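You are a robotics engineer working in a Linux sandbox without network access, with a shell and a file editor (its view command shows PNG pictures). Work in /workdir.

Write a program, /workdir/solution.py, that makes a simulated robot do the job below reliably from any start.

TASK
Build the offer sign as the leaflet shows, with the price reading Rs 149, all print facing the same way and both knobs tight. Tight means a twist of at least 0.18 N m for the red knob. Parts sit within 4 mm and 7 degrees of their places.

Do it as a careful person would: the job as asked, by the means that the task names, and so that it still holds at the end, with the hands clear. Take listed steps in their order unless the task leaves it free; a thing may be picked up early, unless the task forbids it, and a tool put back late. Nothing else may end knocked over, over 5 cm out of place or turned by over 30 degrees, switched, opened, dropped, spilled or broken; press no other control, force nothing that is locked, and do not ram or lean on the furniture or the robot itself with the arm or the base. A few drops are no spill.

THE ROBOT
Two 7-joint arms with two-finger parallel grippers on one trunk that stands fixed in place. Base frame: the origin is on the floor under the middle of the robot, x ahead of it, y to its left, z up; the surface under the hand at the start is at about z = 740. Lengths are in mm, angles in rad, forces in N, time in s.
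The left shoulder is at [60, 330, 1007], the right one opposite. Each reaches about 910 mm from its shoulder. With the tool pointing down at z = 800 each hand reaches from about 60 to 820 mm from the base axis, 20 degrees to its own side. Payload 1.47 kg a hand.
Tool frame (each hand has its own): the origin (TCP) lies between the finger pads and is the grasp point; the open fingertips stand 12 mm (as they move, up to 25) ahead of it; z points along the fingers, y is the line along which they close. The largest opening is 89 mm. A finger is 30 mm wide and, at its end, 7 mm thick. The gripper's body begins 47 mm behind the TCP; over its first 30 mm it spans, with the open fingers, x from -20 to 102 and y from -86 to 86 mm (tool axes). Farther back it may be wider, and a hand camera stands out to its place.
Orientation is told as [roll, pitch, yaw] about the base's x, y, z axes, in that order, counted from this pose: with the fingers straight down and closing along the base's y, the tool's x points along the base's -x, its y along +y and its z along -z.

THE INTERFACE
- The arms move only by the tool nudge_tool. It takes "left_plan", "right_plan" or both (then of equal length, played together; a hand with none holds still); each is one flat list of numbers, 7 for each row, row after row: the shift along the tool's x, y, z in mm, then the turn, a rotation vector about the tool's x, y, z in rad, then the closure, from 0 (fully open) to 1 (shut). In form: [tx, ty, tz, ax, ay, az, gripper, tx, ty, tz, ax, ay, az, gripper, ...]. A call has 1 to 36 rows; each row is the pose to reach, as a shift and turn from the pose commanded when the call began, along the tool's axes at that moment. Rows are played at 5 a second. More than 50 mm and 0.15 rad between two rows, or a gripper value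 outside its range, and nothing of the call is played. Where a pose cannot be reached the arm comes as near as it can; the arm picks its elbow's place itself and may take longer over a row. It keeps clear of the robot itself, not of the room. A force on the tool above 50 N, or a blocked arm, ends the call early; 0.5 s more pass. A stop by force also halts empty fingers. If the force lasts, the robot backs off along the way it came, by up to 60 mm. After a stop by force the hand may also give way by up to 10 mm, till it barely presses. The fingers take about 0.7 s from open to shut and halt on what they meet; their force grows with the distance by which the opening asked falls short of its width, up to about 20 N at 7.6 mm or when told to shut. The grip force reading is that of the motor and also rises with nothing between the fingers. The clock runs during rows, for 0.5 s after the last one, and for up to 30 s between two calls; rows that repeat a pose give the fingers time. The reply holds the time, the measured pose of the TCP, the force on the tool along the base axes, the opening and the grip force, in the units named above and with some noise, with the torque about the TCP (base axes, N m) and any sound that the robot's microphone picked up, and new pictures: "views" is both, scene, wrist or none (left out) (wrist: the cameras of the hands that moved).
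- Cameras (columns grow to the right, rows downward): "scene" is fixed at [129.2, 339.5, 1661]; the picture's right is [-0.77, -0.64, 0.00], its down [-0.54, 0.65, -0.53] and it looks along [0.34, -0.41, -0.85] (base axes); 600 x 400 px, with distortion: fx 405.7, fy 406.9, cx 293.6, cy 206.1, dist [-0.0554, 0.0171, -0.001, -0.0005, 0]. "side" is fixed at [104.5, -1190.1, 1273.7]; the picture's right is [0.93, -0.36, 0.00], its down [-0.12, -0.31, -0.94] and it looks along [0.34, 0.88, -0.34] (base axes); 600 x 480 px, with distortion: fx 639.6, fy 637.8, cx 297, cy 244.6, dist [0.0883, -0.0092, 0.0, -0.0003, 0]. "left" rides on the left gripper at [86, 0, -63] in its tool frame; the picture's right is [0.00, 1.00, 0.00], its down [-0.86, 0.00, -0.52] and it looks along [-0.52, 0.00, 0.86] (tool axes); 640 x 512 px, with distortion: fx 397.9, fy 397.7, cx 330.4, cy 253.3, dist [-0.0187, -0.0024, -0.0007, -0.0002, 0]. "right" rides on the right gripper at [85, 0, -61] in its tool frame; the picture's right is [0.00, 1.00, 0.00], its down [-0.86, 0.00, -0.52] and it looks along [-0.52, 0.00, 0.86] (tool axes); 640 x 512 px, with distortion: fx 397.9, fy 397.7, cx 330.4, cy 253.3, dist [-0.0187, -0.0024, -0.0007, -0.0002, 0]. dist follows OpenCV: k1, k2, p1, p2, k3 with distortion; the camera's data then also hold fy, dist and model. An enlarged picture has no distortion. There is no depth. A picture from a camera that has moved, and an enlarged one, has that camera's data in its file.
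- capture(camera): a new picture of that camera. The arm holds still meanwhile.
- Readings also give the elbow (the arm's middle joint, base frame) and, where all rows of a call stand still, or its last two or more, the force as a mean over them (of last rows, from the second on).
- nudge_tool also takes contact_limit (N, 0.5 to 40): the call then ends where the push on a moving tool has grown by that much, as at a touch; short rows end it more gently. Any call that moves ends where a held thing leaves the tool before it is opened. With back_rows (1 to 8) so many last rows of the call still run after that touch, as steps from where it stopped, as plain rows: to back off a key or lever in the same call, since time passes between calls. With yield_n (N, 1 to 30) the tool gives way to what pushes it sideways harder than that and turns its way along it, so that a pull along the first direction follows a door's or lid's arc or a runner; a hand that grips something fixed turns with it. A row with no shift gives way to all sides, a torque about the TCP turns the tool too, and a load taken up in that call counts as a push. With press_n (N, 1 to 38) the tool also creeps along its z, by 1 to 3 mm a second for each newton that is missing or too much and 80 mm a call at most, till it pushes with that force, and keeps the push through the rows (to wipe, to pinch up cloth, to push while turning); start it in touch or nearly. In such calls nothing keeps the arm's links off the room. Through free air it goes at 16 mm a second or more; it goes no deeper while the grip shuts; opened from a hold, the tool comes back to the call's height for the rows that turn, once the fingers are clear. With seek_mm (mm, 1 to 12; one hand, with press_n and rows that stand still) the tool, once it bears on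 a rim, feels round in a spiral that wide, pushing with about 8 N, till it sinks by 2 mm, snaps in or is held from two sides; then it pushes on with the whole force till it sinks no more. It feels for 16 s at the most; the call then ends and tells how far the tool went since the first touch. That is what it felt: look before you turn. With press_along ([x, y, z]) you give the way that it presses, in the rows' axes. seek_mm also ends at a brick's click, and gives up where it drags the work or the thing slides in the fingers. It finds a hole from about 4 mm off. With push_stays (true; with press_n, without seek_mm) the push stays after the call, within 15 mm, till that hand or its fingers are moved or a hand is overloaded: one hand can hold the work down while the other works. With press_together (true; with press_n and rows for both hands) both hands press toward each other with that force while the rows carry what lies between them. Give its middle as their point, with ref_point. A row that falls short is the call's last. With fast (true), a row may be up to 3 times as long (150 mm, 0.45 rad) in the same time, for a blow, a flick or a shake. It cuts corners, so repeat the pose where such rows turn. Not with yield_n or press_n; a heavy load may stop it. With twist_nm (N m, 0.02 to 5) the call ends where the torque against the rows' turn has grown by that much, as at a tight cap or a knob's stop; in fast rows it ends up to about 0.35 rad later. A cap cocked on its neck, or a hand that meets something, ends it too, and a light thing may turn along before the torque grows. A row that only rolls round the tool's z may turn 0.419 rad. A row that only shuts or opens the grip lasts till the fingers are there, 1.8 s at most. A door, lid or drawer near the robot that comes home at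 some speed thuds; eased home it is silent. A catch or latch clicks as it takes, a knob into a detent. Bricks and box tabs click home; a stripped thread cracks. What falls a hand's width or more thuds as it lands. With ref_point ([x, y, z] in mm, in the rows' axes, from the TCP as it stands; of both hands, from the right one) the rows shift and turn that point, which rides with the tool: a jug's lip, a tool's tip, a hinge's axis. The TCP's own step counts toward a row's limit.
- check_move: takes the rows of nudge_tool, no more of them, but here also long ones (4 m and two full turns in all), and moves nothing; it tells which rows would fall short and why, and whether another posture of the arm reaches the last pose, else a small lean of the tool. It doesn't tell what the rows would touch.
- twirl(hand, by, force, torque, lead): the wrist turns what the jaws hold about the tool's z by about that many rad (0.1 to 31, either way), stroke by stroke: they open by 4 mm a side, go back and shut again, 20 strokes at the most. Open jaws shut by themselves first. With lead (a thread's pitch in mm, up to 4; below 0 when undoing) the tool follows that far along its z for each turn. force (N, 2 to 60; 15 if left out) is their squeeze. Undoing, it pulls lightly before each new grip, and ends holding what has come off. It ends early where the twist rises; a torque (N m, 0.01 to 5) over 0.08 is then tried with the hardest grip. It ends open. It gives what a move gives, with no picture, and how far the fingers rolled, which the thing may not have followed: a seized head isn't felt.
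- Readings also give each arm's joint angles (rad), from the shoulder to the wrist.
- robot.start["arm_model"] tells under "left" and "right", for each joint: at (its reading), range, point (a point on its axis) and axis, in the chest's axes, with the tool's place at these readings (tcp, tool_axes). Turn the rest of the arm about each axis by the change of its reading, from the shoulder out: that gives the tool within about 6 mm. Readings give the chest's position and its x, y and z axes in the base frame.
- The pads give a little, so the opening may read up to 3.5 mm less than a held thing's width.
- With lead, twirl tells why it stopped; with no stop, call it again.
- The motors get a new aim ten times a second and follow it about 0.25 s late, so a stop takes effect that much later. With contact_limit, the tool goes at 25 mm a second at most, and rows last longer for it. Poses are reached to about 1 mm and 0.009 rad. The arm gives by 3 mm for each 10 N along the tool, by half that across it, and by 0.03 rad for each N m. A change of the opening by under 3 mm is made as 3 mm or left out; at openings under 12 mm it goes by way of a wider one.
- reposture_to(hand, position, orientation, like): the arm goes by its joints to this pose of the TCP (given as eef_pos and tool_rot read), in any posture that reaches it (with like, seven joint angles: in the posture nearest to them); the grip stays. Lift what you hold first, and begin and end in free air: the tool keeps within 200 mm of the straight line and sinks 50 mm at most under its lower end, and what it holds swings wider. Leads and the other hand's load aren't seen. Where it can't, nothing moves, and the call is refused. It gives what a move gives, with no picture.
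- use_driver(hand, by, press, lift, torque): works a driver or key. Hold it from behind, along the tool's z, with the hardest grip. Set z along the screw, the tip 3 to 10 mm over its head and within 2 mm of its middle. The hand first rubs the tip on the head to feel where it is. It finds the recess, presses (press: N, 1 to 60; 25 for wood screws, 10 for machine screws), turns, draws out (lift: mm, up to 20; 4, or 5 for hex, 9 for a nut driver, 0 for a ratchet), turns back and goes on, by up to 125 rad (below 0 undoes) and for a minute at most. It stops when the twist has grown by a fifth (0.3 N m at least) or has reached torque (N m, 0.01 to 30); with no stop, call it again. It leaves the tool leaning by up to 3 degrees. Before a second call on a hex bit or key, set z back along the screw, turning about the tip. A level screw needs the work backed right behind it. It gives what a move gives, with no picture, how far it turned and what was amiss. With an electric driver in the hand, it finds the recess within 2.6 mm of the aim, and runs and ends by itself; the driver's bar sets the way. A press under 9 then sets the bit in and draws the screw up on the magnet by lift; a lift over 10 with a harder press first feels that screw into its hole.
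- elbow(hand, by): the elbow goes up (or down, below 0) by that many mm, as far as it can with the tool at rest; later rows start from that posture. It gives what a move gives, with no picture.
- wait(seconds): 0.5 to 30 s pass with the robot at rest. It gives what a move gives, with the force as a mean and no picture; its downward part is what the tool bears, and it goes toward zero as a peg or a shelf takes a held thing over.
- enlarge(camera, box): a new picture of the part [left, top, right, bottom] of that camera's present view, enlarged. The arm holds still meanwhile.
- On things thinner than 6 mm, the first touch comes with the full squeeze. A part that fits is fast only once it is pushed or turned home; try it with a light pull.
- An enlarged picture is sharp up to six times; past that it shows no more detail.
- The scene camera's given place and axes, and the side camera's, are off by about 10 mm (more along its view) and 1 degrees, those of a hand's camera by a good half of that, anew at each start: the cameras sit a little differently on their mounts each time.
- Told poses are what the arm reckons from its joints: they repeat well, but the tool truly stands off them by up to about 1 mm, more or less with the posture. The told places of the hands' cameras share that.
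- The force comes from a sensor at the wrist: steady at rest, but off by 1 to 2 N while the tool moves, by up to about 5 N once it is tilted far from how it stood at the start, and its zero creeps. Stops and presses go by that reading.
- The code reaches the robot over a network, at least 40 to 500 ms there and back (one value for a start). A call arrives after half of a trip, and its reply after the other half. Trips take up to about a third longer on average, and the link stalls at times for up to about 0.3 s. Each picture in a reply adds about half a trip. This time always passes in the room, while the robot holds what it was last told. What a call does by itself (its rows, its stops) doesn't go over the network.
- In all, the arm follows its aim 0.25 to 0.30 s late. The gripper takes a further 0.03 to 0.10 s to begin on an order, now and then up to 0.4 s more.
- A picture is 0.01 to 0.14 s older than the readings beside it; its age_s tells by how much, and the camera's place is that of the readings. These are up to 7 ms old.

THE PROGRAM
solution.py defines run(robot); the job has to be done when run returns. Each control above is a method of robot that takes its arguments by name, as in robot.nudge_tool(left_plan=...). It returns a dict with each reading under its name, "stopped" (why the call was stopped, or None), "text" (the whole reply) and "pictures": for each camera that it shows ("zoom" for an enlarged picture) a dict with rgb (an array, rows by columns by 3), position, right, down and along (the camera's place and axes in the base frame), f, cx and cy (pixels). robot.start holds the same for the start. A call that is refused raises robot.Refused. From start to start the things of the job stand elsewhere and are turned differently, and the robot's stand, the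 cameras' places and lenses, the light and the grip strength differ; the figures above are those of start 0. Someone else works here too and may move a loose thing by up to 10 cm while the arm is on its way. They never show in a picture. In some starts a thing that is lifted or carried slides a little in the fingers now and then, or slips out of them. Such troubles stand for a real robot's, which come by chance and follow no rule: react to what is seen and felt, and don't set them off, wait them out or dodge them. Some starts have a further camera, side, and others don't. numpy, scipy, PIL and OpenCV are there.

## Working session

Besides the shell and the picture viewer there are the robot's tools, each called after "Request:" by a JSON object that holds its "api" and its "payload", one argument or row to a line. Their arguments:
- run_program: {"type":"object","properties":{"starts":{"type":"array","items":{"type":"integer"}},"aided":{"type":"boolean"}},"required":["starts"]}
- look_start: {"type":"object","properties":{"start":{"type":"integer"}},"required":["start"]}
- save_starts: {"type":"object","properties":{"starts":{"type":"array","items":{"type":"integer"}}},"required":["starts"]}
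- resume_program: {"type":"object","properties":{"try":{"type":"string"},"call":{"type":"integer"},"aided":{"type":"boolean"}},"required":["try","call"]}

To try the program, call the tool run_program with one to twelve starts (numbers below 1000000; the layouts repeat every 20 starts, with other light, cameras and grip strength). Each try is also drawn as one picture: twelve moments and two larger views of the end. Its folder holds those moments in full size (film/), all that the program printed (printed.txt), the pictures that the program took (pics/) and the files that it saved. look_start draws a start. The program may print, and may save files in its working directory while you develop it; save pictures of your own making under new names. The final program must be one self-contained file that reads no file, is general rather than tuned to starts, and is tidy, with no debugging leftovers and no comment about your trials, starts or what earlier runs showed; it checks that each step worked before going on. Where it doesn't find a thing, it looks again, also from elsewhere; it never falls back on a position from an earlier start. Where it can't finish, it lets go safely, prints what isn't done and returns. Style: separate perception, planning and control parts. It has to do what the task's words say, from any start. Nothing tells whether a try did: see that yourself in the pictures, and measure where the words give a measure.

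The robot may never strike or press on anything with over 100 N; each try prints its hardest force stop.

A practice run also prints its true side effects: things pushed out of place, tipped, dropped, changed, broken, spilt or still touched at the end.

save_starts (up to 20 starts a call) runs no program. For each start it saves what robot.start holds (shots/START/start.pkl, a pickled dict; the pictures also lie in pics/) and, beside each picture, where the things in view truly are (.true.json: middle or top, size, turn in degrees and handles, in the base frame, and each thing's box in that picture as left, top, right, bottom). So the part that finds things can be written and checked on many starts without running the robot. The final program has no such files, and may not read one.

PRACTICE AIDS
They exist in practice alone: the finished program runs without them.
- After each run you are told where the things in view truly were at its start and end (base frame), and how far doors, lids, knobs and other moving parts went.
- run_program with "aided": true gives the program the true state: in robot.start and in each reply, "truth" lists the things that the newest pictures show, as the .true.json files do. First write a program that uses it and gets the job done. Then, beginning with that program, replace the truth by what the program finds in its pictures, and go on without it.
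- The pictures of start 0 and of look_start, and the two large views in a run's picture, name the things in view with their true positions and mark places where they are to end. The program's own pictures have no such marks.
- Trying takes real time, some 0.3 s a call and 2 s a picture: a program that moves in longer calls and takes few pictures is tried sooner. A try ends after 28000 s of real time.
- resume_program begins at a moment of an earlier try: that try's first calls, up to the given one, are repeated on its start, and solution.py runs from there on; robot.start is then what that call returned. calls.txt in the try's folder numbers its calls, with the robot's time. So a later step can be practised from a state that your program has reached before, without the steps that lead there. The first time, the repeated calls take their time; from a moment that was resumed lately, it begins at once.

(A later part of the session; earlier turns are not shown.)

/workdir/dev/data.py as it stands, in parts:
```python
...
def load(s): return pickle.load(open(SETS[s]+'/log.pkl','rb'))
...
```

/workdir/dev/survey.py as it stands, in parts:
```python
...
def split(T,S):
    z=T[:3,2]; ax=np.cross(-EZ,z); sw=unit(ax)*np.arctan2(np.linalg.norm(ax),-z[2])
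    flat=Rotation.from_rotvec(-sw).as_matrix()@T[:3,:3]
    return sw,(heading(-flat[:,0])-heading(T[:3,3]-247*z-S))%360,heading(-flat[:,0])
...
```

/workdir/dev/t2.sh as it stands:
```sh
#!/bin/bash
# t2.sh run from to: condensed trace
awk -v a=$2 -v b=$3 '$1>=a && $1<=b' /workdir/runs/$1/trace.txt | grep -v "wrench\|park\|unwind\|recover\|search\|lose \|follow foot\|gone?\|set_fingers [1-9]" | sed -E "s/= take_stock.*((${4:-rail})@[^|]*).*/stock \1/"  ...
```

Request:
{"api": "run_program", "payload": {
  "starts": [232,233,234,235,236,237,238,239,240,241,242,243]
}}

```text
start 232: the program ran to its end; ended at 819 s after 446 calls; force stops 0; side effects: none; picture: runs/051_start232/film.png
truly, at the start (base frame, mm): sign foot middle [576.0, -115.0, 757.0], turned 166.0 degrees; sign post middle [504.0, 113.0, 824.0], turned -89.0 degrees; sign post middle [574.0, 114.0, 824.0], turned -89.0 degrees; red price rail middle [513.0, 283.0, 762.0], turned -14.0 degrees; rupee price block middle [546.0, -389.0, 781.0], turned -103.0 degrees; one price block middle [636.0, -333.0, 781.0], turned -103.0 degrees; four price block middle [604.0, -473.0, 781.0], turned -103.0 degrees; nine price block middle [563.0, -316.0, 781.0], turned -103.0 degrees; black top rail middle [654.0, 100.0, 764.0], turned -98.0 degrees; offer poster middle [690.0, -419.0, 781.0], turned -103.0 degrees; red knob middle [501.0, -335.0, 754.0], turned 77.0 degrees; red knob middle [483.0, -412.0, 754.0], turned 77.0 degrees; seven price block middle [530.0, -459.0, 781.0], turned -103.0 degrees; five price block middle [620.0, -403.0, 781.0], turned -103.0 degrees; price block tray middle [586.0, -395.0, 752.0], turned -103.0 degrees; sign frame tray middle [572.0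, 189.0, 754.0], turned -89.0 degrees
truly, at the end (base frame, mm): sign foot middle [515.0, -71.0, 757.0], turned -150.0 degrees; sign post middle [602.0, -21.0, 830.0], turned -150.0 degrees; sign post middle [429.0, -121.0, 830.0], turned -150.0 degrees; red price rail middle [516.0, -71.0, 815.0], turned -150.0 degrees; rupee price block middle [567.0, -41.0, 846.0], turned -147.0 degrees; one price block middle [550.0, -191.0, 773.0], turned -51.0 degrees; four price block middle [604.0, -473.0, 781.0], turned -103.0 degrees; nine price block middle [563.0, -316.0, 781.0], turned -103.0 degrees; black top rail middle [654.0, 100.0, 764.0], turned -98.0 degrees; offer poster middle [690.0, -419.0, 781.0], turned -103.0 degrees; red knob middle [501.0, -335.0, 754.0], turned 77.0 degrees; red knob middle [483.0, -412.0, 754.0], turned 77.0 degrees; seven price block middle [530.0, -459.0, 781.0], turned -103.0 degrees; five price block middle [620.0, -403.0, 781.0], turned -103.0 degrees; price block tray middle [586.0, -395.0, 752.0], turned -103.0 degrees
inject ['post', 'top rail', '1']
245s DROP post@[601.5, -21.1, 847.0] y-59 l0
466s DROP 1@[533.5, -62.7, 924.1] y-149 l0
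470s insert !! the right arm stopped: the held thing left the tool
505s confirm !! the 1 isn't seated
704s set_down !! the right arm stopped: out of reach
709s park !! the right arm stopped: out of reach
714s park !! the right arm stopped: out of reach
719s park !! the right arm stopped: out of reach
725s park !! the right arm stopped: out of reach
730s park !! the right arm stopped: out of reach
735s park !! the right arm stopped: out of reach
740s park !! the right arm stopped: out of reach
746s park !! the right arm stopped: out of reach
751s park !! the right arm stopped: out of reach
756s park !! the right arm stopped: out of reach
757s park !! the right arm stopped: out of reach
762s park !! the right arm stopped: out of reach
767s park !! the right arm stopped: out of reach
771s park !! the right arm stopped: out of reach
776s park !! the right arm stopped: out of reach
781s park !! the right arm stopped: out of reach
786s park !! the right arm stopped: out of reach
790s park !! the right arm stopped: out of reach
795s park !! the right arm stopped: out of reach
800s park !! the right arm stopped: out of reach
804s park !! the right arm stopped: out of reach
809s park !! the right arm stopped: out of reach
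814s park !! the right arm stopped: out of reach
819s park !! the right arm stopped: out of reach
Stopped, as the right arm stopped: out of reach. Not done: fit the 1, fit the 4, fit the 9, fit the top rail, fit the knob, tighten the knob, fit the knob, tighten the knob, fit the poster, check the sign.
sim 819s cpu 75s calls 446

start 233: the program ran to its end; ended at 1416 s after 801 calls; force stops 0; side effects: none; picture: runs/051_start233/film.png
truly, at the start (base frame, mm): sign foot middle [494.0, -35.0, 757.0], turned -120.0 degrees; sign post middle [445.0, 178.0, 824.0], turned -95.0 degrees; sign post middle [514.0, 173.0, 824.0], turned -95.0 degrees; red price rail middle [568.0, 304.0, 763.0], turned 2.0 degrees; rupee price block middle [489.0, -303.0, 781.0], turned -91.0 degrees; one price block middle [566.0, -230.0, 781.0], turned -91.0 degrees; four price block middle [628.0, -437.0, 773.0], turned 172.0 degrees; nine price block middle [491.0, -228.0, 781.0], turned -91.0 degrees; black top rail middle [616.0, 223.0, 767.0], turned -177.0 degrees; offer poster middle [636.0, -303.0, 781.0], turned -91.0 degrees; red knob middle [433.0, -259.0, 754.0], turned 89.0 degrees; red knob middle [432.0, -339.0, 754.0], turned 89.0 degrees; five price block middle [564.0, -302.0, 781.0], turned -91.0 degrees; seven price block middle [488.0, -375.0, 781.0], turned -91.0 degrees; price block tray middle [529.0, -301.0, 752.0], turned -91.0 degrees; sign frame tray middle [521.0, 247.0, 754.0], turned -95.0 degrees
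truly, at the end (base frame, mm): sign foot middle [494.0, -35.0, 757.0], turned -120.0 degrees; sign post middle [544.0, 51.0, 830.0], turned -33.0 degrees; sign post middle [444.0, -122.0, 830.0], turned 56.0 degrees; red price rail middle [494.0, -35.0, 815.0], turned -120.0 degrees; rupee price block middle [711.0, -4.0, 773.0], turned 10.0 degrees; one price block middle [676.0, -103.0, 750.0], turned -119.0 degrees; four price block middle [483.0, -53.0, 846.0], turned -119.0 degrees; nine price block middle [462.0, -89.0, 846.0], turned -120.0 degrees; black top rail middle [493.0, -35.0, 900.0], turned 60.0 degrees; offer poster middle [494.0, -35.0, 932.0], turned -120.0 degrees; red knob middle [444.0, -122.0, 905.0], turned 126.0 degrees; red knob middle [545.0, 51.0, 905.0], turned 128.0 degrees; seven price block middle [484.0, -375.0, 781.0], turned -90.0 degrees; five price block middle [561.0, -302.0, 781.0], turned -91.0 degrees; price block tray middle [525.0, -301.0, 752.0], turned -91.0 degrees
inject ['post', 'top rail', '1']
138s DROP post@[529.2, 71.4, 892.3] y-144 l0
141s insert !! the left arm stopped: the held thing left the tool
408s DROP 1@[504.2, -18.2, 865.6] y-119 l0
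649s DROP top rail@[517.0, 14.3, 969.7] y-97 l0
652s insert !! the left arm stopped: the held thing left the tool
1411s inspect !! the sign lacks the Rs and the 1
Stopped, as the sign lacks the Rs and the 1. Not done: check the sign.
sim 1416s cpu 87s calls 801

start 234: the program ran to its end; ended at 797 s after 398 calls; force stops 0; side effects: none; picture: runs/051_start234/film.png
truly, at the start (base frame, mm): sign foot middle [654.0, 37.0, 757.0], turned -92.0 degrees; sign post middle [545.0, 220.0, 824.0], turned -90.0 degrees; sign post middle [615.0, 220.0, 824.0], turned -90.0 degrees; red price rail middle [609.0, 418.0, 758.0], turned 149.0 degrees; rupee price block middle [572.0, -271.0, 781.0], turned -95.0 degrees; one price block middle [654.0, -203.0, 781.0], turned -95.0 degrees; four price block middle [640.0, -347.0, 781.0], turned -95.0 degrees; nine price block middle [579.0, -196.0, 781.0], turned -95.0 degrees; black top rail middle [700.0, 291.0, 767.0], turned -165.0 degrees; offer poster middle [719.0, -282.0, 781.0], turned -95.0 degrees; red knob middle [520.0, -222.0, 754.0], turned 85.0 degrees; red knob middle [512.0, -302.0, 754.0], turned 85.0 degrees; seven price block middle [565.0, -342.0, 781.0], turned -95.0 degrees; five price block middle [647.0, -275.0, 781.0], turned -95.0 degrees; sign frame tray middle [615.0, 295.0, 754.0], turned -90.0 degrees; price block tray middle [612.0, -272.0, 752.0], turned -95.0 degrees
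truly, at the end (base frame, mm): sign foot middle [537.0, 17.0, 757.0], turned -59.0 degrees; sign post middle [486.0, 102.0, 830.0], turned -59.0 degrees; sign post middle [589.0, -69.0, 830.0], turned 31.0 degrees; red price rail middle [537.0, 17.0, 815.0], turned -59.0 degrees; rupee price block middle [506.0, 68.0, 846.0], turned -57.0 degrees; one price block middle [527.0, 32.0, 846.0], turned -59.0 degrees; four price block middle [640.0, -347.0, 781.0], turned -95.0 degrees; nine price block middle [579.0, -196.0, 781.0], turned -95.0 degrees; black top rail middle [700.0, 291.0, 767.0], turned -165.0 degrees; offer poster middle [719.0, -282.0, 781.0], turned -95.0 degrees; red knob middle [520.0, -222.0, 754.0], turned 85.0 degrees; red knob middle [512.0, -302.0, 754.0], turned 85.0 degrees; seven price block middle [565.0, -342.0, 781.0], turned -95.0 degrees
inject ['post', 'top rail', '1']
288s DROP post@[485.8, 102.5, 850.2] y121 l0
582s DROP 1@[527.1, 32.7, 895.2] y-59 l0
591s set_down !! the 1 has slipped out
792s install !! the 1 isn't to be found
Stopped, as the 1 isn't to be found. Not done: fit the 1, fit the 4, fit the 9, fit the top rail, fit the knob, tighten the knob, fit the knob, tighten the knob, fit the poster, check the sign.
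sim 796s cpu 70s calls 398

start 235: the program ran to its end; ended at 1576 s after 912 calls; force stops 0; side effects: none; picture: runs/051_start235/film.png
truly, at the start (base frame, mm): sign foot middle [589.0, 67.0, 757.0], turned 3.0 degrees; sign post middle [553.0, 300.0, 824.0], turned -101.0 degrees; sign post middle [621.0, 287.0, 824.0], turned -101.0 degrees; red price rail middle [648.0, 425.0, 763.0], turned -11.0 degrees; rupee price block middle [593.0, -227.0, 781.0], turned -99.0 degrees; one price block middle [680.0, -165.0, 781.0], turned -99.0 degrees; four price block middle [696.0, -314.0, 766.0], turned -99.0 degrees; nine price block middle [606.0, -153.0, 781.0], turned -99.0 degrees; black top rail middle [635.0, 356.0, 768.0], turned -11.0 degrees; offer poster middle [741.0, -248.0, 781.0], turned -99.0 degrees; red knob middle [544.0, -175.0, 754.0], turned 81.0 degrees; red knob middle [531.0, -254.0, 754.0], turned 81.0 degrees; seven price block middle [581.0, -298.0, 781.0], turned -99.0 degrees; five price block middle [668.0, -236.0, 781.0], turned -99.0 degrees; price block tray middle [633.0, -230.0, 752.0], turned -99.0 degrees; sign frame tray middle [635.0, 361.0, 754.0], turned -101.0 degrees
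truly, at the end (base frame, mm): sign foot middle [545.0, 31.0, 757.0], turned -48.0 degrees; sign post middle [478.0, 105.0, 830.0], turned -141.0 degrees; sign post middle [613.0, -43.0, 830.0], turned 38.0 degrees; red price rail middle [545.0, 31.0, 815.0], turned -48.0 degrees; rupee price block middle [505.0, 75.0, 846.0], turned -46.0 degrees; one price block middle [533.0, 45.0, 846.0], turned -47.0 degrees; four price block middle [559.0, 16.0, 846.0], turned -46.0 degrees; nine price block middle [588.0, -15.0, 846.0], turned -46.0 degrees; black top rail middle [545.0, 32.0, 900.0], turned -48.0 degrees; offer poster middle [544.0, 32.0, 932.0], turned -48.0 degrees; red knob middle [613.0, -43.0, 905.0], turned -174.0 degrees; red knob middle [478.0, 105.0, 905.0], turned -160.0 degrees; seven price block middle [581.0, -301.0, 781.0], turned -99.0 degrees
inject ['post', 'top rail', '1']
209s DROP post@[478.9, 104.2, 899.4] y-47 l0
212s insert !! the left arm stopped: the held thing left the tool
412s DROP 1@[531.6, 45.8, 924.9] y-47 l0
415s insert !! the right arm stopped: the held thing left the tool
444s pick !! the 4 doesn't come free
464s take_anyhow !! the 4 can't be grasped
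764s DROP top rail@[635.8, 353.2, 968.5] y168 l0
766s insert !! the left arm stopped: the held thing left the tool
The sign is built.
sim 1576s cpu 92s calls 912

start 236: the program ran to its end; ended at 1304 s after 741 calls; force stops 0; side effects: none; picture: runs/051_start236/film.png
truly, at the start (base frame, mm): sign foot middle [618.0, -9.0, 757.0], turned -31.0 degrees; sign post middle [562.0, 225.0, 824.0], turned -95.0 degrees; sign post middle [632.0, 219.0, 824.0], turned -95.0 degrees; red price rail middle [678.0, 375.0, 763.0], turned 166.0 degrees; rupee price block middle [574.0, -261.0, 781.0], turned -93.0 degrees; one price block middle [652.0, -189.0, 781.0], turned -93.0 degrees; four price block middle [666.0, -413.0, 750.0], turned -3.0 degrees; nine price block middle [577.0, -186.0, 781.0], turned -93.0 degrees; black top rail middle [638.0, 289.0, 768.0], turned -5.0 degrees; offer poster middle [721.0, -265.0, 781.0], turned -93.0 degrees; red knob middle [519.0, -215.0, 754.0], turned 87.0 degrees; red knob middle [515.0, -295.0, 754.0], turned 87.0 degrees; seven price block middle [570.0, -333.0, 781.0], turned -93.0 degrees; five price block middle [649.0, -261.0, 781.0], turned -93.0 degrees; price block tray middle [614.0, -260.0, 752.0], turned -93.0 degrees
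truly, at the end (base frame, mm): 
inject ['post', 'top rail', 'knob']
197s DROP post@[524.1, 118.1, 888.2] y-49 l0
199s insert !! the left arm stopped: the held thing left the tool
322s pick !! the post has moved
745s DROP top rail@[637.5, 289.0, 969.3] y175 l0
748s insert !! the left arm stopped: the held thing left the tool
834s DROP knob@[501.9, -105.7, 965.0] y-33 l0
837s insert !! the right arm stopped: the held thing left the tool
1301s install !! the knob isn't to be found
Stopped, as the knob isn't to be found. Not done: fit the knob, tighten the knob, fit the poster, check the sign.
sim 1304s cpu 94s calls 741

start 237: the program ran to its end; ended at 1996 s after 1102 calls; force stops 0; side effects: none; picture: runs/051_start237/film.png
truly, at the start (base frame, mm): sign foot middle [559.0, 75.0, 757.0], turned 171.0 degrees; sign post middle [494.0, 304.0, 824.0], turned -113.0 degrees; sign post middle [558.0, 277.0, 824.0], turned -113.0 degrees; red price rail middle [613.0, 406.0, 763.0], turned -23.0 degrees; rupee price block middle [510.0, -202.0, 781.0], turned -92.0 degrees; one price block middle [588.0, -130.0, 781.0], turned -92.0 degrees; four price block middle [653.0, -367.0, 750.0], turned 25.0 degrees; nine price block middle [513.0, -127.0, 781.0], turned -92.0 degrees; black top rail middle [579.0, 352.0, 768.0], turned 162.0 degrees; offer poster middle [657.0, -205.0, 781.0], turned -92.0 degrees; red knob middle [455.0, -157.0, 754.0], turned 88.0 degrees; red knob middle [452.0, -237.0, 754.0], turned 88.0 degrees; seven price block middle [507.0, -274.0, 781.0], turned -92.0 degrees; five price block middle [585.0, -202.0, 781.0], turned -92.0 degrees; price block tray middle [550.0, -201.0, 752.0], turned -92.0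 degrees; sign frame tray middle [587.0, 346.0, 754.0], turned -113.0 degrees
truly, at the end (base frame, mm): sign foot middle [527.0, 62.0, 757.0], turned 155.0 degrees; sign post middle [436.0, 104.0, 830.0], turned -25.0 degrees; sign post middle [618.0, 20.0, 830.0], turned -118.0 degrees; red price rail middle [527.0, 62.0, 815.0], turned 155.0 degrees; rupee price block middle [581.0, 37.0, 846.0], turned 157.0 degrees; one price block middle [544.0, 54.0, 846.0], turned 158.0 degrees; four price block middle [510.0, 70.0, 846.0], turned 158.0 degrees; nine price block middle [471.0, 88.0, 846.0], turned 157.0 degrees; black top rail middle [527.0, 61.0, 900.0], turned 155.0 degrees; offer poster middle [658.0, -205.0, 781.0], turned -92.0 degrees; red knob middle [618.0, 20.0, 905.0], turned -142.0 degrees; red knob middle [440.0, 99.0, 912.0], turned 165.0 degrees; seven price block middle [508.0, -274.0, 781.0], turned -92.0 degrees; sign frame tray middle [587.0, 346.0, 754.0], turned -113.0 degrees
inject ['post', 'top rail', 'knob']
232s DROP post@[566.5, 138.3, 882.5] y-76 l0
235s insert !! the left arm stopped: the held thing left the tool
808s DROP top rail@[526.8, 61.5, 926.9] y155 l0
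811s insert !! the left arm stopped: the held thing left the tool
850s DROP knob@[501.7, -159.5, 964.4] y45 l0
853s insert !! the right arm stopped: the held thing left the tool
1231s pick !! the fingers met something at the knob
1248s pick !! the fingers met something at the knob
1297s confirm !! the knob isn't seated
1348s confirm !! the knob isn't seated
1397s confirm !! the knob isn't seated
1442s confirm !! the knob isn't seated
1494s confirm !! the knob isn't seated
1553s confirm !! the knob isn't seated
1603s confirm !! the knob isn't seated
1659s confirm !! the knob isn't seated
1729s confirm !! the knob isn't seated
1808s confirm !! the knob isn't seated
1993s install !! the knob isn't to be found
Stopped, as the knob isn't to be found. Not done: fit the knob, tighten the knob, fit the poster, check the sign.
sim 1996s cpu 103s calls 1102

start 238: the program ran to its end; ended at 852 s after 367 calls; force stops 0; side effects: none; picture: runs/051_start238/film.png
truly, at the start (base frame, mm): sign foot middle [616.0, -45.0, 757.0], turned -47.0 degrees; sign post middle [550.0, 160.0, 824.0], turned -83.0 degrees; sign post middle [620.0, 170.0, 824.0], turned -83.0 degrees; red price rail middle [538.0, 308.0, 763.0], turned 174.0 degrees; rupee price block middle [569.0, -303.0, 781.0], turned -91.0 degrees; one price block middle [646.0, -229.0, 781.0], turned -91.0 degrees; four price block middle [682.0, -386.0, 779.0], turned 121.0 degrees; nine price block middle [571.0, -228.0, 781.0], turned -91.0 degrees; black top rail middle [611.0, 239.0, 768.0], turned 7.0 degrees; offer poster middle [716.0, -302.0, 781.0], turned -91.0 degrees; red knob middle [513.0, -259.0, 754.0], turned 89.0 degrees; red knob middle [512.0, -339.0, 754.0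], turned 89.0 degrees; seven price block middle [568.0, -375.0, 781.0], turned -91.0 degrees; five price block middle [644.0, -301.0, 781.0], turned -91.0 degrees; price block tray middle [609.0, -300.0, 752.0], turned -91.0 degrees; sign frame tray middle [610.0, 244.0, 754.0], turned -83.0 degrees
truly, at the end (base frame, mm): sign foot middle [534.0, -40.0, 757.0], turned -95.0 degrees; sign post middle [543.0, 60.0, 830.0], turned -95.0 degrees; sign post middle [525.0, -140.0, 830.0], turned 85.0 degrees; red price rail middle [534.0, -40.0, 815.0], turned -95.0 degrees; rupee price block middle [539.0, 20.0, 846.0], turned -95.0 degrees; one price block middle [646.0, -229.0, 781.0], turned -91.0 degrees; four price block middle [682.0, -386.0, 779.0], turned 121.0 degrees; nine price block middle [571.0, -228.0, 781.0], turned -91.0 degrees; black top rail middle [611.0, 239.0, 768.0], turned 7.0 degrees; offer poster middle [716.0, -302.0, 781.0], turned -91.0 degrees; red knob middle [513.0, -259.0, 754.0], turned 89.0 degrees; red knob middle [512.0, -339.0, 754.0], turned 89.0 degrees; seven price block middle [568.0, -375.0, 781.0], turned -91.0 degrees
inject ['post', 'top rail', 'Rs']
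230s DROP post@[572.7, 101.9, 884.1] y-55 l0
233s insert !! the left arm stopped: the held thing left the tool
575s DROP Rs@[539.6, 19.4, 923.9] y-94 l0
586s set_down !! the Rs has slipped out
848s install !! the Rs isn't to be found
Stopped, as the Rs isn't to be found. Not done: fit the Rs, fit the 1, fit the 4, fit the 9, fit the top rail, fit the knob, tighten the knob, fit the knob, tighten the knob, fit the poster, check the sign.
sim 852s cpu 68s calls 367

start 239: the program ran to its end; ended at 1815 s after 870 calls; force stops 0; side effects: none; picture: runs/051_start239/film.png
truly, at the start (base frame, mm): sign foot middle [611.0, 22.0, 757.0], turned 8.0 degrees; sign post middle [474.0, 273.0, 824.0], turned -93.0 degrees; sign post middle [543.0, 269.0, 824.0], turned -93.0 degrees; red price rail middle [552.0, 409.0, 763.0], turned -3.0 degrees; rupee price block middle [505.0, -226.0, 781.0], turned -93.0 degrees; one price block middle [584.0, -155.0, 781.0], turned -93.0 degrees; four price block middle [605.0, -313.0, 780.0], turned 159.0 degrees; nine price block middle [509.0, -151.0, 781.0], turned -93.0 degrees; black top rail middle [548.0, 339.0, 768.0], turned -3.0 degrees; offer poster middle [652.0, -230.0, 781.0], turned -93.0 degrees; red knob middle [450.0, -180.0, 754.0], turned 87.0 degrees; red knob middle [446.0, -260.0, 754.0], turned 87.0 degrees; seven price block middle [501.0, -298.0, 781.0], turned -93.0 degrees; five price block middle [580.0, -227.0, 781.0], turned -93.0 degrees; price block tray middle [545.0, -225.0, 752.0], turned -93.0 degrees; sign frame tray middle [548.0, 344.0, 754.0], turned -93.0 degrees
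truly, at the end (base frame, mm): sign foot middle [530.0, 18.0, 757.0], turned -1.0 degrees; sign post middle [630.0, 16.0, 830.0], turned -95.0 degrees; sign post middle [431.0, 19.0, 830.0], turned -94.0 degrees; red price rail middle [530.0, 18.0, 815.0], turned -1.0 degrees; rupee price block middle [471.0, 18.0, 846.0], turned 1.0 degrees; one price block middle [512.0, 18.0, 846.0], turned 1.0 degrees; four price block middle [550.0, 17.0, 846.0], turned 2.0 degrees; nine price block middle [593.0, 17.0, 846.0], turned 2.0 degrees; black top rail middle [530.0, 18.0, 900.0], turned 0.0 degrees; offer poster middle [531.0, 18.0, 932.0], turned 0.0 degrees; red knob middle [431.0, 19.0, 905.0], turned 62.0 degrees; red knob middle [630.0, 16.0, 905.0], turned 41.0 degrees; seven price block middle [500.0, -298.0, 781.0], turned -93.0 degrees; sign frame tray middle [548.0, 344.0, 754.0], turned -93.0 degrees
inject ['post', 'top rail', 'Rs']
230s DROP post@[458.0, 180.0, 872.8] y55 l0
233s insert !! the left arm stopped: the held thing left the tool
453s DROP Rs@[495.4, -164.7, 924.0] y-69 l0
456s insert !! the right arm stopped: the held thing left the tool
954s DROP top rail@[546.8, 337.6, 926.6] y176 l0
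957s insert !! the left arm stopped: the held thing left the tool
The sign is built.
sim 1815s cpu 96s calls 870

start 240: the program ran to its end; ended at 997 s after 520 calls; force stops 0; side effects: none; picture: runs/051_start240/film.png
truly, at the start (base frame, mm): sign foot middle [439.0, -47.0, 757.0], turned -147.0 degrees; sign post middle [369.0, 179.0, 824.0], turned -88.0 degrees; sign post middle [439.0, 182.0, 824.0], turned -88.0 degrees; red price rail middle [536.0, 315.0, 761.0], turned -170.0 degrees; rupee price block middle [426.0, -318.0, 781.0], turned -89.0 degrees; one price block middle [499.0, -242.0, 781.0], turned -89.0 degrees; four price block middle [502.0, -386.0, 781.0], turned -89.0 degrees; nine price block middle [424.0, -243.0, 781.0], turned -89.0 degrees; black top rail middle [436.0, 252.0, 768.0], turned 2.0 degrees; offer poster middle [573.0, -313.0, 781.0], turned -89.0 degrees; red knob middle [368.0, -276.0, 754.0], turned 91.0 degrees; red knob middle [369.0, -356.0, 754.0], turned 91.0 degrees; sign frame tray middle [435.0, 257.0, 754.0], turned -88.0 degrees; seven price block middle [427.0, -390.0, 781.0], turned -89.0 degrees; five price block middle [501.0, -314.0, 781.0], turned -89.0 degrees; price block tray middle [466.0, -314.0, 752.0], turned -89.0 degrees
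truly, at the end (base frame, mm): sign foot middle [439.0, -47.0, 757.0], turned -147.0 degrees; sign post middle [375.0, 54.0, 818.0], turned 123.0 degrees; sign post middle [539.0, -19.0, 773.0], turned 17.0 degrees; red price rail middle [537.0, 315.0, 761.0], turned -170.0 degrees; rupee price block middle [426.0, -318.0, 781.0], turned -89.0 degrees; one price block middle [499.0, -242.0, 781.0], turned -89.0 degrees; four price block middle [502.0, -386.0, 781.0], turned -89.0 degrees; nine price block middle [424.0, -243.0, 781.0], turned -89.0 degrees; black top rail middle [436.0, 251.0, 768.0], turned 2.0 degrees; offer poster middle [573.0, -313.0, 781.0], turned -89.0 degrees; red knob middle [368.0, -276.0, 754.0], turned 91.0 degrees; red knob middle [369.0, -356.0, 754.0], turned 91.0 degrees; seven price block middle [427.0, -390.0, 781.0], turned -89.0 degrees; five price block middle [501.0, -314.0, 781.0], turned -89.0 degrees; price block tray middle [466.0, -314.0, 752.0], turned -89.0 degrees; sign frame tray middle [436.0, 256.0, 754.0], turned -88.0 degrees
inject ['post', 'top rail', 'knob']
161s DROP post@[512.2, 31.1, 894.3] y-163 l0
165s insert !! the left arm stopped: the held thing left the tool
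Stopped, as the left arm stopped: the held thing left the tool. Not done: fit the post, fit the post, fit the price rail, fit the Rs, fit the 1, fit the 4, fit the 9, fit the top rail, fit the knob, tighten the knob, fit the knob, tighten the knob, fit the poster, check the sign.
sim 997s cpu 63s calls 520

start 241: the program ran to its end; ended at 2109 s after 1076 calls; force stops 0; side effects: none; picture: runs/051_start241/film.png
truly, at the start (base frame, mm): sign foot middle [686.0, -22.0, 757.0], turned -130.0 degrees; sign post middle [567.0, 193.0, 824.0], turned -91.0 degrees; sign post middle [637.0, 193.0, 824.0], turned -91.0 degrees; red price rail middle [659.0, 341.0, 763.0], turned 13.0 degrees; rupee price block middle [628.0, -305.0, 781.0], turned -91.0 degrees; one price block middle [704.0, -231.0, 781.0], turned -91.0 degrees; four price block middle [702.0, -375.0, 781.0], turned -91.0 degrees; nine price block middle [629.0, -230.0, 781.0], turned -91.0 degrees; black top rail middle [637.0, 263.0, 768.0], turned -1.0 degrees; offer poster middle [775.0, -304.0, 781.0], turned -91.0 degrees; red knob middle [572.0, -261.0, 754.0], turned 89.0 degrees; red knob middle [570.0, -341.0, 754.0], turned 89.0 degrees; seven price block middle [627.0, -377.0, 781.0], turned -91.0 degrees; five price block middle [703.0, -303.0, 781.0], turned -91.0 degrees; price block tray middle [668.0, -303.0, 752.0], turned -91.0 degrees
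truly, at the end (base frame, mm): sign foot middle [606.0, 41.0, 757.0], turned 152.0 degrees; sign post middle [518.0, 88.0, 830.0], turned -32.0 degrees; sign post middle [694.0, -7.0, 830.0], turned -122.0 degrees; red price rail middle [606.0, 40.0, 815.0], turned 152.0 degrees; rupee price block middle [658.0, 12.0, 846.0], turned 154.0 degrees; one price block middle [622.0, 32.0, 846.0], turned 154.0 degrees; four price block middle [589.0, 49.0, 846.0], turned 152.0 degrees; nine price block middle [551.0, 70.0, 846.0], turned 149.0 degrees; black top rail middle [606.0, 39.0, 900.0], turned -28.0 degrees; offer poster middle [605.0, 40.0, 932.0], turned 152.0 degrees; red knob middle [694.0, -8.0, 905.0], turned 177.0 degrees; red knob middle [518.0, 88.0, 905.0], turned -149.0 degrees; seven price block middle [594.0, -377.0, 781.0], turned -91.0 degrees
inject ['post', 'top rail', '1']
333s DROP post@[694.1, -6.6, 829.5] y-28 l0
481s pick !! the left arm stopped: stopped in row 3 (left hand): the held thing left the tool; the commanded pose is now the measured one
665s DROP 1@[664.0, -100.1, 958.8] y-150 l0
668s insert !! the right arm stopped: the held thing left the tool
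702s pick !! the fingers met something at the 1
1205s DROP top rail@[637.0, 263.0, 969.5] y0 l0
1208s insert !! the left arm stopped: the held thing left the tool
1253s insert !! the left arm stopped: stopped in row 5 (left hand): the held thing left the tool; the commanded pose is now the measured one
The sign is built.
sim 2109s cpu 137s calls 1076

start 242: the program ran to its end; ended at 1350 s after 688 calls; force stops 0; side effects: none; picture: runs/051_start242/film.png
truly, at the start (base frame, mm): sign foot middle [587.0, 49.0, 757.0], turned -87.0 degrees; sign post middle [500.0, 297.0, 824.0], turned -93.0 degrees; sign post middle [570.0, 294.0, 824.0], turned -93.0 degrees; red price rail middle [462.0, 291.0, 759.0], turned -94.0 degrees; rupee price block middle [502.0, -212.0, 781.0], turned -93.0 degrees; one price block middle [581.0, -141.0, 781.0], turned -93.0 degrees; four price block middle [596.0, -313.0, 779.0], turned 177.0 degrees; nine price block middle [506.0, -137.0, 781.0], turned -93.0 degrees; black top rail middle [689.0, 245.0, 764.0], turned -88.0 degrees; offer poster middle [651.0, -217.0, 781.0], turned -93.0 degrees; red knob middle [448.0, -166.0, 754.0], turned 87.0 degrees; red knob middle [443.0, -246.0, 754.0], turned 87.0 degrees; seven price block middle [498.0, -284.0, 781.0], turned -93.0 degrees; five price block middle [577.0, -213.0, 781.0], turned -93.0 degrees; price block tray middle [542.0, -211.0, 752.0], turned -93.0 degrees; sign frame tray middle [574.0, 369.0, 754.0], turned -93.0 degrees
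truly, at the end (base frame, mm): sign foot middle [544.0, 48.0, 757.0], turned -56.0 degrees; sign post middle [600.0, -35.0, 830.0], turned -56.0 degrees; sign post middle [487.0, 130.0, 830.0], turned -146.0 degrees; red price rail middle [543.0, 48.0, 815.0], turned -56.0 degrees; rupee price block middle [510.0, 97.0, 846.0], turned -54.0 degrees; one price block middle [533.0, 63.0, 846.0], turned -55.0 degrees; four price block middle [555.0, 32.0, 846.0], turned -53.0 degrees; nine price block middle [579.0, -4.0, 846.0], turned -56.0 degrees; black top rail middle [511.0, 25.0, 762.0], turned -56.0 degrees; offer poster middle [651.0, -217.0, 781.0], turned -93.0 degrees; red knob middle [448.0, -166.0, 754.0], turned 87.0 degrees; red knob middle [443.0, -246.0, 754.0], turned 87.0 degrees; seven price block middle [498.0, -284.0, 781.0], turned -93.0 degrees; sign frame tray middle [574.0, 369.0, 754.0], turned -93.0 degrees
inject ['post', 'top rail', '9']
196s DROP post@[488.0, 130.7, 857.4] y-55 l0
199s insert !! the left arm stopped: the held thing left the tool
246s insert !! the left arm stopped: stopped in row 9 (left hand): the held thing left the tool; the commanded pose is now the measured one
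329s pick !! the fingers met something at the price rail
565s DROP 9@[576.8, -3.2, 958.6] y-56 l0
568s insert !! the right arm stopped: the held thing left the tool
609s DROP top rail@[541.1, 47.8, 933.7] y124 l0
613s insert !! the left arm stopped: the held thing left the tool
638s confirm !! the top rail isn't seated
686s take_anyhow !! the top rail can't be grasped
738s take_anyhow !! the top rail can't be grasped
761s take_anyhow !! the top rail can't be grasped
864s take_anyhow !! the top rail can't be grasped
916s take_anyhow !! the top rail can't be grasped
938s take_anyhow !! the top rail can't be grasped
1070s take_anyhow !! the top rail can't be grasped
1200s take_anyhow !! the top rail can't be grasped
1222s take_anyhow !! the top rail can't be grasped
1271s take_anyhow !! the top rail can't be grasped
1324s take_anyhow !! the top rail can't be grasped
1345s take_anyhow !! the top rail can't be grasped
Stopped, as the top rail can't be grasped. Not done: fit the top rail, fit the knob, tighten the knob, fit the knob, tighten the knob, fit the poster, check the sign.
sim 1350s cpu 152s calls 688

start 243: the program ran to its end; ended at 645 s after 377 calls; force stops 0; side effects: sign nine on the floor; picture: runs/051_start243/film.png
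truly, at the start (base frame, mm): sign foot middle [552.0, -61.0, 757.0], turned -13.0 degrees; sign post middle [414.0, 249.0, 824.0], turned -110.0 degrees; sign post middle [480.0, 225.0, 824.0], turned -110.0 degrees; red price rail middle [528.0, 356.0, 763.0], turned -20.0 degrees; rupee price block middle [475.0, -268.0, 781.0], turned -90.0 degrees; one price block middle [550.0, -193.0, 781.0], turned -90.0 degrees; four price block middle [550.0, -337.0, 781.0], turned -90.0 degrees; nine price block middle [475.0, -193.0, 781.0], turned -90.0 degrees; black top rail middle [482.0, 273.0, 768.0], turned 164.0 degrees; offer poster middle [622.0, -265.0, 781.0], turned -90.0 degrees; red knob middle [418.0, -225.0, 754.0], turned 90.0 degrees; red knob middle [418.0, -305.0, 754.0], turned 90.0 degrees; seven price block middle [475.0, -340.0, 781.0], turned -90.0 degrees; five price block middle [550.0, -265.0, 781.0], turned -90.0 degrees; sign frame tray middle [506.0, 295.0, 754.0], turned -110.0 degrees; price block tray middle [515.0, -265.0, 752.0], turned -90.0 degrees
truly, at the end (base frame, mm): sign foot middle [501.0, -45.0, 757.0], turned -13.0 degrees; sign post middle [599.0, -67.0, 830.0], turned -103.0 degrees; sign post middle [404.0, -23.0, 830.0], turned -103.0 degrees; red price rail middle [501.0, -45.0, 815.0], turned -13.0 degrees; rupee price block middle [444.0, -31.0, 846.0], turned -10.0 degrees; one price block middle [484.0, -41.0, 846.0], turned -10.0 degrees; four price block middle [521.0, -49.0, 846.0], turned -10.0 degrees; nine price block middle [-822.0, -385.0, 10.0], turned -62.0 degrees; black top rail middle [482.0, 273.0, 768.0], turned 164.0 degrees; offer poster middle [622.0, -265.0, 781.0], turned -90.0 degrees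; red knob middle [418.0, -225.0, 754.0], turned 90.0 degrees; red knob middle [418.0, -305.0, 754.0], turned 90.0 degrees; seven price block middle [475.0, -340.0, 781.0], turned -90.0 degrees; sign frame tray middle [506.0, 295.0, 754.0], turned -110.0 degrees; five price block middle [550.0, -265.0, 781.0], turned -90.0 degrees; price block tray middle [515.0, -265.0, 752.0], turned -90.0 degrees
inject ['post', 'top rail', '9']
170s DROP post@[403.0, -22.3, 900.0] y-13 l0
173s insert !! the left arm stopped: the held thing left the tool
450s DROP 9@[369.7, -401.5, 984.2] y41 l0
453s park !! the right arm stopped: the held thing left the tool
642s install !! the 9 isn't to be found
Stopped, as the 9 isn't to be found. Not done: fit the 9, fit the top rail, fit the knob, tighten the knob, fit the knob, tighten the knob, fit the poster, check the sign.
sim 645s cpu 66s calls 377
```

```bash
cd /workdir && dev/t2.sh 051_start232 466 715 "block|1" 135 | grep -v "study block\|follow .* s0.[6-9]\|follow .* s1" | head -34; python - <<'E'
import pickle,numpy as np
s,log=pickle.load(open('runs/051_start232/rec.pkl','rb'))
n=0
for i,(m,k,q) in enumerate(log):
    if 'out of reach' in q['text'] and n<3:
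        n+=1
        for j in (i-1,i): print(j,log[j][0],log[j][2]['right_eef_pos'],log[j][2]['right_tool_rot'],log[j][2]['right_joint angles'])
        print([l for l in q['text'].split('\n') if 'reach' in l])
E
```

```text
 466 #240 p46 DROP 1@[533.5, -62.7, 924.1] y-149 l0
 470 #242 p46 !! Setback the right arm stopped: the held thing left the tool
 473 #244 p46 install 1 price rail [-18.6,0,6]
 473 #244 p46 trace_slip [533.32, -62.5, 812.67]
 474 #245 p46 confirm 1@[533.3, -62.5, 845.7] y-150 l0
 491 #253 p48 follow 1 s0.00 c0.00 [0.61 0.09] [35 77] d [-0.1 -0. 0.3] [ 0.2 -0.8 0.1]
 505 #260 p50 stock block@[464.3, 42.7, 760.5] y34 l89 s0.67
 505 #260 p50 !! Setback the 1 isn't seated
 516 #263 p50 install 1 price rail [-18.6,0,6]
 516 #263 p50 read block@[464.3, 42.7, 760.5] y34 l89
 556 #282 p55 = take_stock poster@[689.3, -419.4, 780.2] y-102 l1 s0.92 | 4@[604.1, -473.5, 782.0] y-102 l0 s0.80 | 9@[563.3, -317.0, 7
 581 #292 p57 stock block@[464.8, 42.4, 750.7] y29 l89 s0.71
 581 #292 p57 read block@[464.8, 42.4, 750.7] y29 l89
 590 #294 p57 = study 1@[464.3, 41.7, 749.8] y-150 l89 ['1', None]
 590 #294 p57 take_anyhow 1@[464.3, 41.7, 749.8] y-150 l89
 592 #295 p57 pick 1@[464.3, 41.7, 749.8] y-150 l89 G([0, -18, 33] a[-0.0, 1.0, -0.0] w30)
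 609 #305 p59 = set_fingers 0 -> 29.9 25.8N
 615 #310 p60 set_down [532.59, -61.73, 812.67]
 648 #326 p63 install 1 price rail [-18.6,0,6]
 648 #326 p63 take_anyhow 1@[550.2, -188.8, 750.6] y109 l90
 648 #326 p63 pick 1@[550.2, -188.8, 750.6] y109 l90 G([0, -22, 55] a[-0.0, 0.7, -0.7] w30)
 666 #334 p64 = set_fingers 0 -> 29.9 25.9N
 672 #339 p65 set_down [532.59, -61.73, 812.67]
 704 #353 p67 >> nudge_tool {} right hand out of reach, approached as far as the arm can: row 2 (row 2: joint 6, 7 at its end (1 is at 
 704 #353 p67 !! Setback the right arm stopped: out of reach
 707 #356 p67 >> nudge_tool {} right hand out of reach, approached as far as the arm can: row 1 (row 1: joint 6, 7 at its end (1 is at 
 707 #356 p67 install 1 price rail [-18.6,0,6]
 709 #357 p67 >> nudge_tool {} right hand out of reach, approached as far as the arm can: row 1 (row 1: joint 6, 7 at its end (1 is at 
 709 #357 p67 !! Setback the right arm stopped: out of reach
 712 #360 p67 >> nudge_tool {} right hand out of reach, approached as far as the arm can: row 1 (row 1: joint 6, 7 at its end (1 is at 
 712 #360 p67 install 1 price rail [-18.6,0,6]
 714 #361 p67 >> nudge_tool {} right hand out of reach, approached as far as the arm can: row 1 (row 1: joint 6, 7 at its end (1 is at 
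 714 #361 p67 !! Setback the right arm stopped: out of reach
-1 nudge_tool [406.3, -267.6, 1079.6] [0.092, 0.107, -2.129] [2.155, -0.878, -1.077, 1.836, 2.278, -1.658, -3.053]
0 elbow [471.5, -433.5, 1040.6] [-0.002, 0.0, -0.002] [-1.368, -0.361, 0.965, 2.018, 0.3, 1.344, 2.639]
['left hand out of reach, approached as far as the arm can: row 1']
0 elbow [471.5, -433.5, 1040.6] [-0.002, 0.0, -0.002] [-1.368, -0.361, 0.965, 2.018, 0.3, 1.344, 2.639]
1 elbow [471.5, -433.6, 1040.7] [-0.002, 0.0, -0.002] [-1.197, -0.293, 0.838, 2.023, 0.222, 1.323, 2.707]
['right hand out of reach, approached as far as the arm can: row 1']
351 nudge_tool [524.8, -189.7, 954.1] [-0.019, -0.021, -2.442] [2.81, -1.084, -1.646, 1.288, 2.084, -1.653, -2.885]
352 nudge_tool [521.2, -184.7, 953.0] [-0.021, -0.007, -2.238] [2.801, -1.107, -1.602, 1.323, 2.053, -1.66, -3.049]
['right hand out of reach, approached as far as the arm can: row 2 (row 2: joint 6, 7 at its end (1 is at the shoulder); short by 2.0 mm and 0.07 rad)']
```

```bash
cd /workdir && dev/t2.sh 051_start240 160 480 "post" 135 | grep -v "follow .* s0.[7-9]\|follow .* s1" | head -40
```

```text
 161 #64 p14 DROP post@[512.2, 31.1, 894.3] y-163 l0
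 165 #66 p14 !! Setback the left arm stopped: the held thing left the tool
 168 #68 p14 install post foot [-100.0,0,12]
 168 #68 p14 trace_slip [523.38, 8.08, 752.0]
 184 #76 p16 stock post@[369.0, 179.0, 822.6] y0 l0 s0.74
 184 #76 p16 pick post@[369.0, 179.0, 822.6] y0 l0 G([0, 0, 125] a[0.0, 0.0, -1.0] w12)
 199 #83 p17 = set_fingers 0 -> 12.1 28.0N
 205 #88 p18 insert foot@[439.5, -46.3, 757.0] y-147 l0 [-100.0, 0.0, 12.0]
 214 #93 p19 >> nudge_tool {'contact_limit': 5} stopped in row 2 (left hand): the force on the tool changed by as much as was asked; th
 216 #94 p19 set_down [523.03, 8.63, 752.0]
 244 #109 p22 install post foot [-100.0,0,12]
 244 #109 p22 pick post@[374.7, 55.8, 817.3] y33 l0 G([0, 0, 125] a[0.0, 0.0, -1.0] w12)
 263 #117 p23 = set_fingers 0 -> 12.1 28.5N
 270 #122 p24 insert foot@[439.2, -45.8, 757.0] y-147 l0 [-100.0, 0.0, 12.0]
 283 #128 p25 >> nudge_tool {'contact_limit': 5} stopped in row 1 (left hand): the force on the tool changed by as much as was asked; t
 284 #129 p25 set_down [522.9, 8.11, 752.0]
 311 #144 p28 install post foot [-100.0,0,12]
 311 #144 p28 pick post@[375.6, 54.9, 817.1] y-146 l0 G([0, 0, 125] a[0.0, 0.0, -1.0] w12)
 329 #152 p29 = set_fingers 0 -> 12.1 28.1N
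 336 #157 p30 insert foot@[439.0, -46.4, 757.0] y-146 l0 [-100.0, 0.0, 12.0]
 345 #162 p31 >> nudge_tool {'contact_limit': 5} stopped in row 2 (left hand): the force on the tool changed by as much as was asked; t
 346 #163 p31 set_down [522.68, 8.55, 752.0]
 373 #178 p34 install post foot [-100.0,0,12]
 373 #178 p34 pick post@[375.3, 54.5, 817.1] y-147 l0 G([0, 0, 125] a[0.0, 0.0, -1.0] w12)
 391 #186 p35 = set_fingers 0 -> 12.1 28.0N
 397 #191 p36 insert foot@[438.8, -45.9, 757.0] y-147 l0 [-100.0, 0.0, 12.0]
 406 #196 p37 >> nudge_tool {'contact_limit': 5} stopped in row 2 (left hand): the force on the tool changed by as much as was asked; t
 408 #197 p37 set_down [522.55, 8.71, 752.0]
 435 #212 p40 install post foot [-100.0,0,12]
 435 #212 p40 pick post@[585.3, 89.3, 817.2] y-147 l0 G([0, 0, 125] a[0.0, 0.0, -1.0] w12)
 452 #220 p41 = set_fingers 0 -> 12.1 27.5N
 459 #225 p42 insert foot@[438.7, -45.8, 757.0] y-146 l0 [-100.0, 0.0, 12.0]
 467 #230 p43 >> nudge_tool {'contact_limit': 5} stopped in row 1 (left hand): the force on the tool changed by as much as was asked; t
 469 #231 p43 set_down [522.84, 8.49, 752.0]
```

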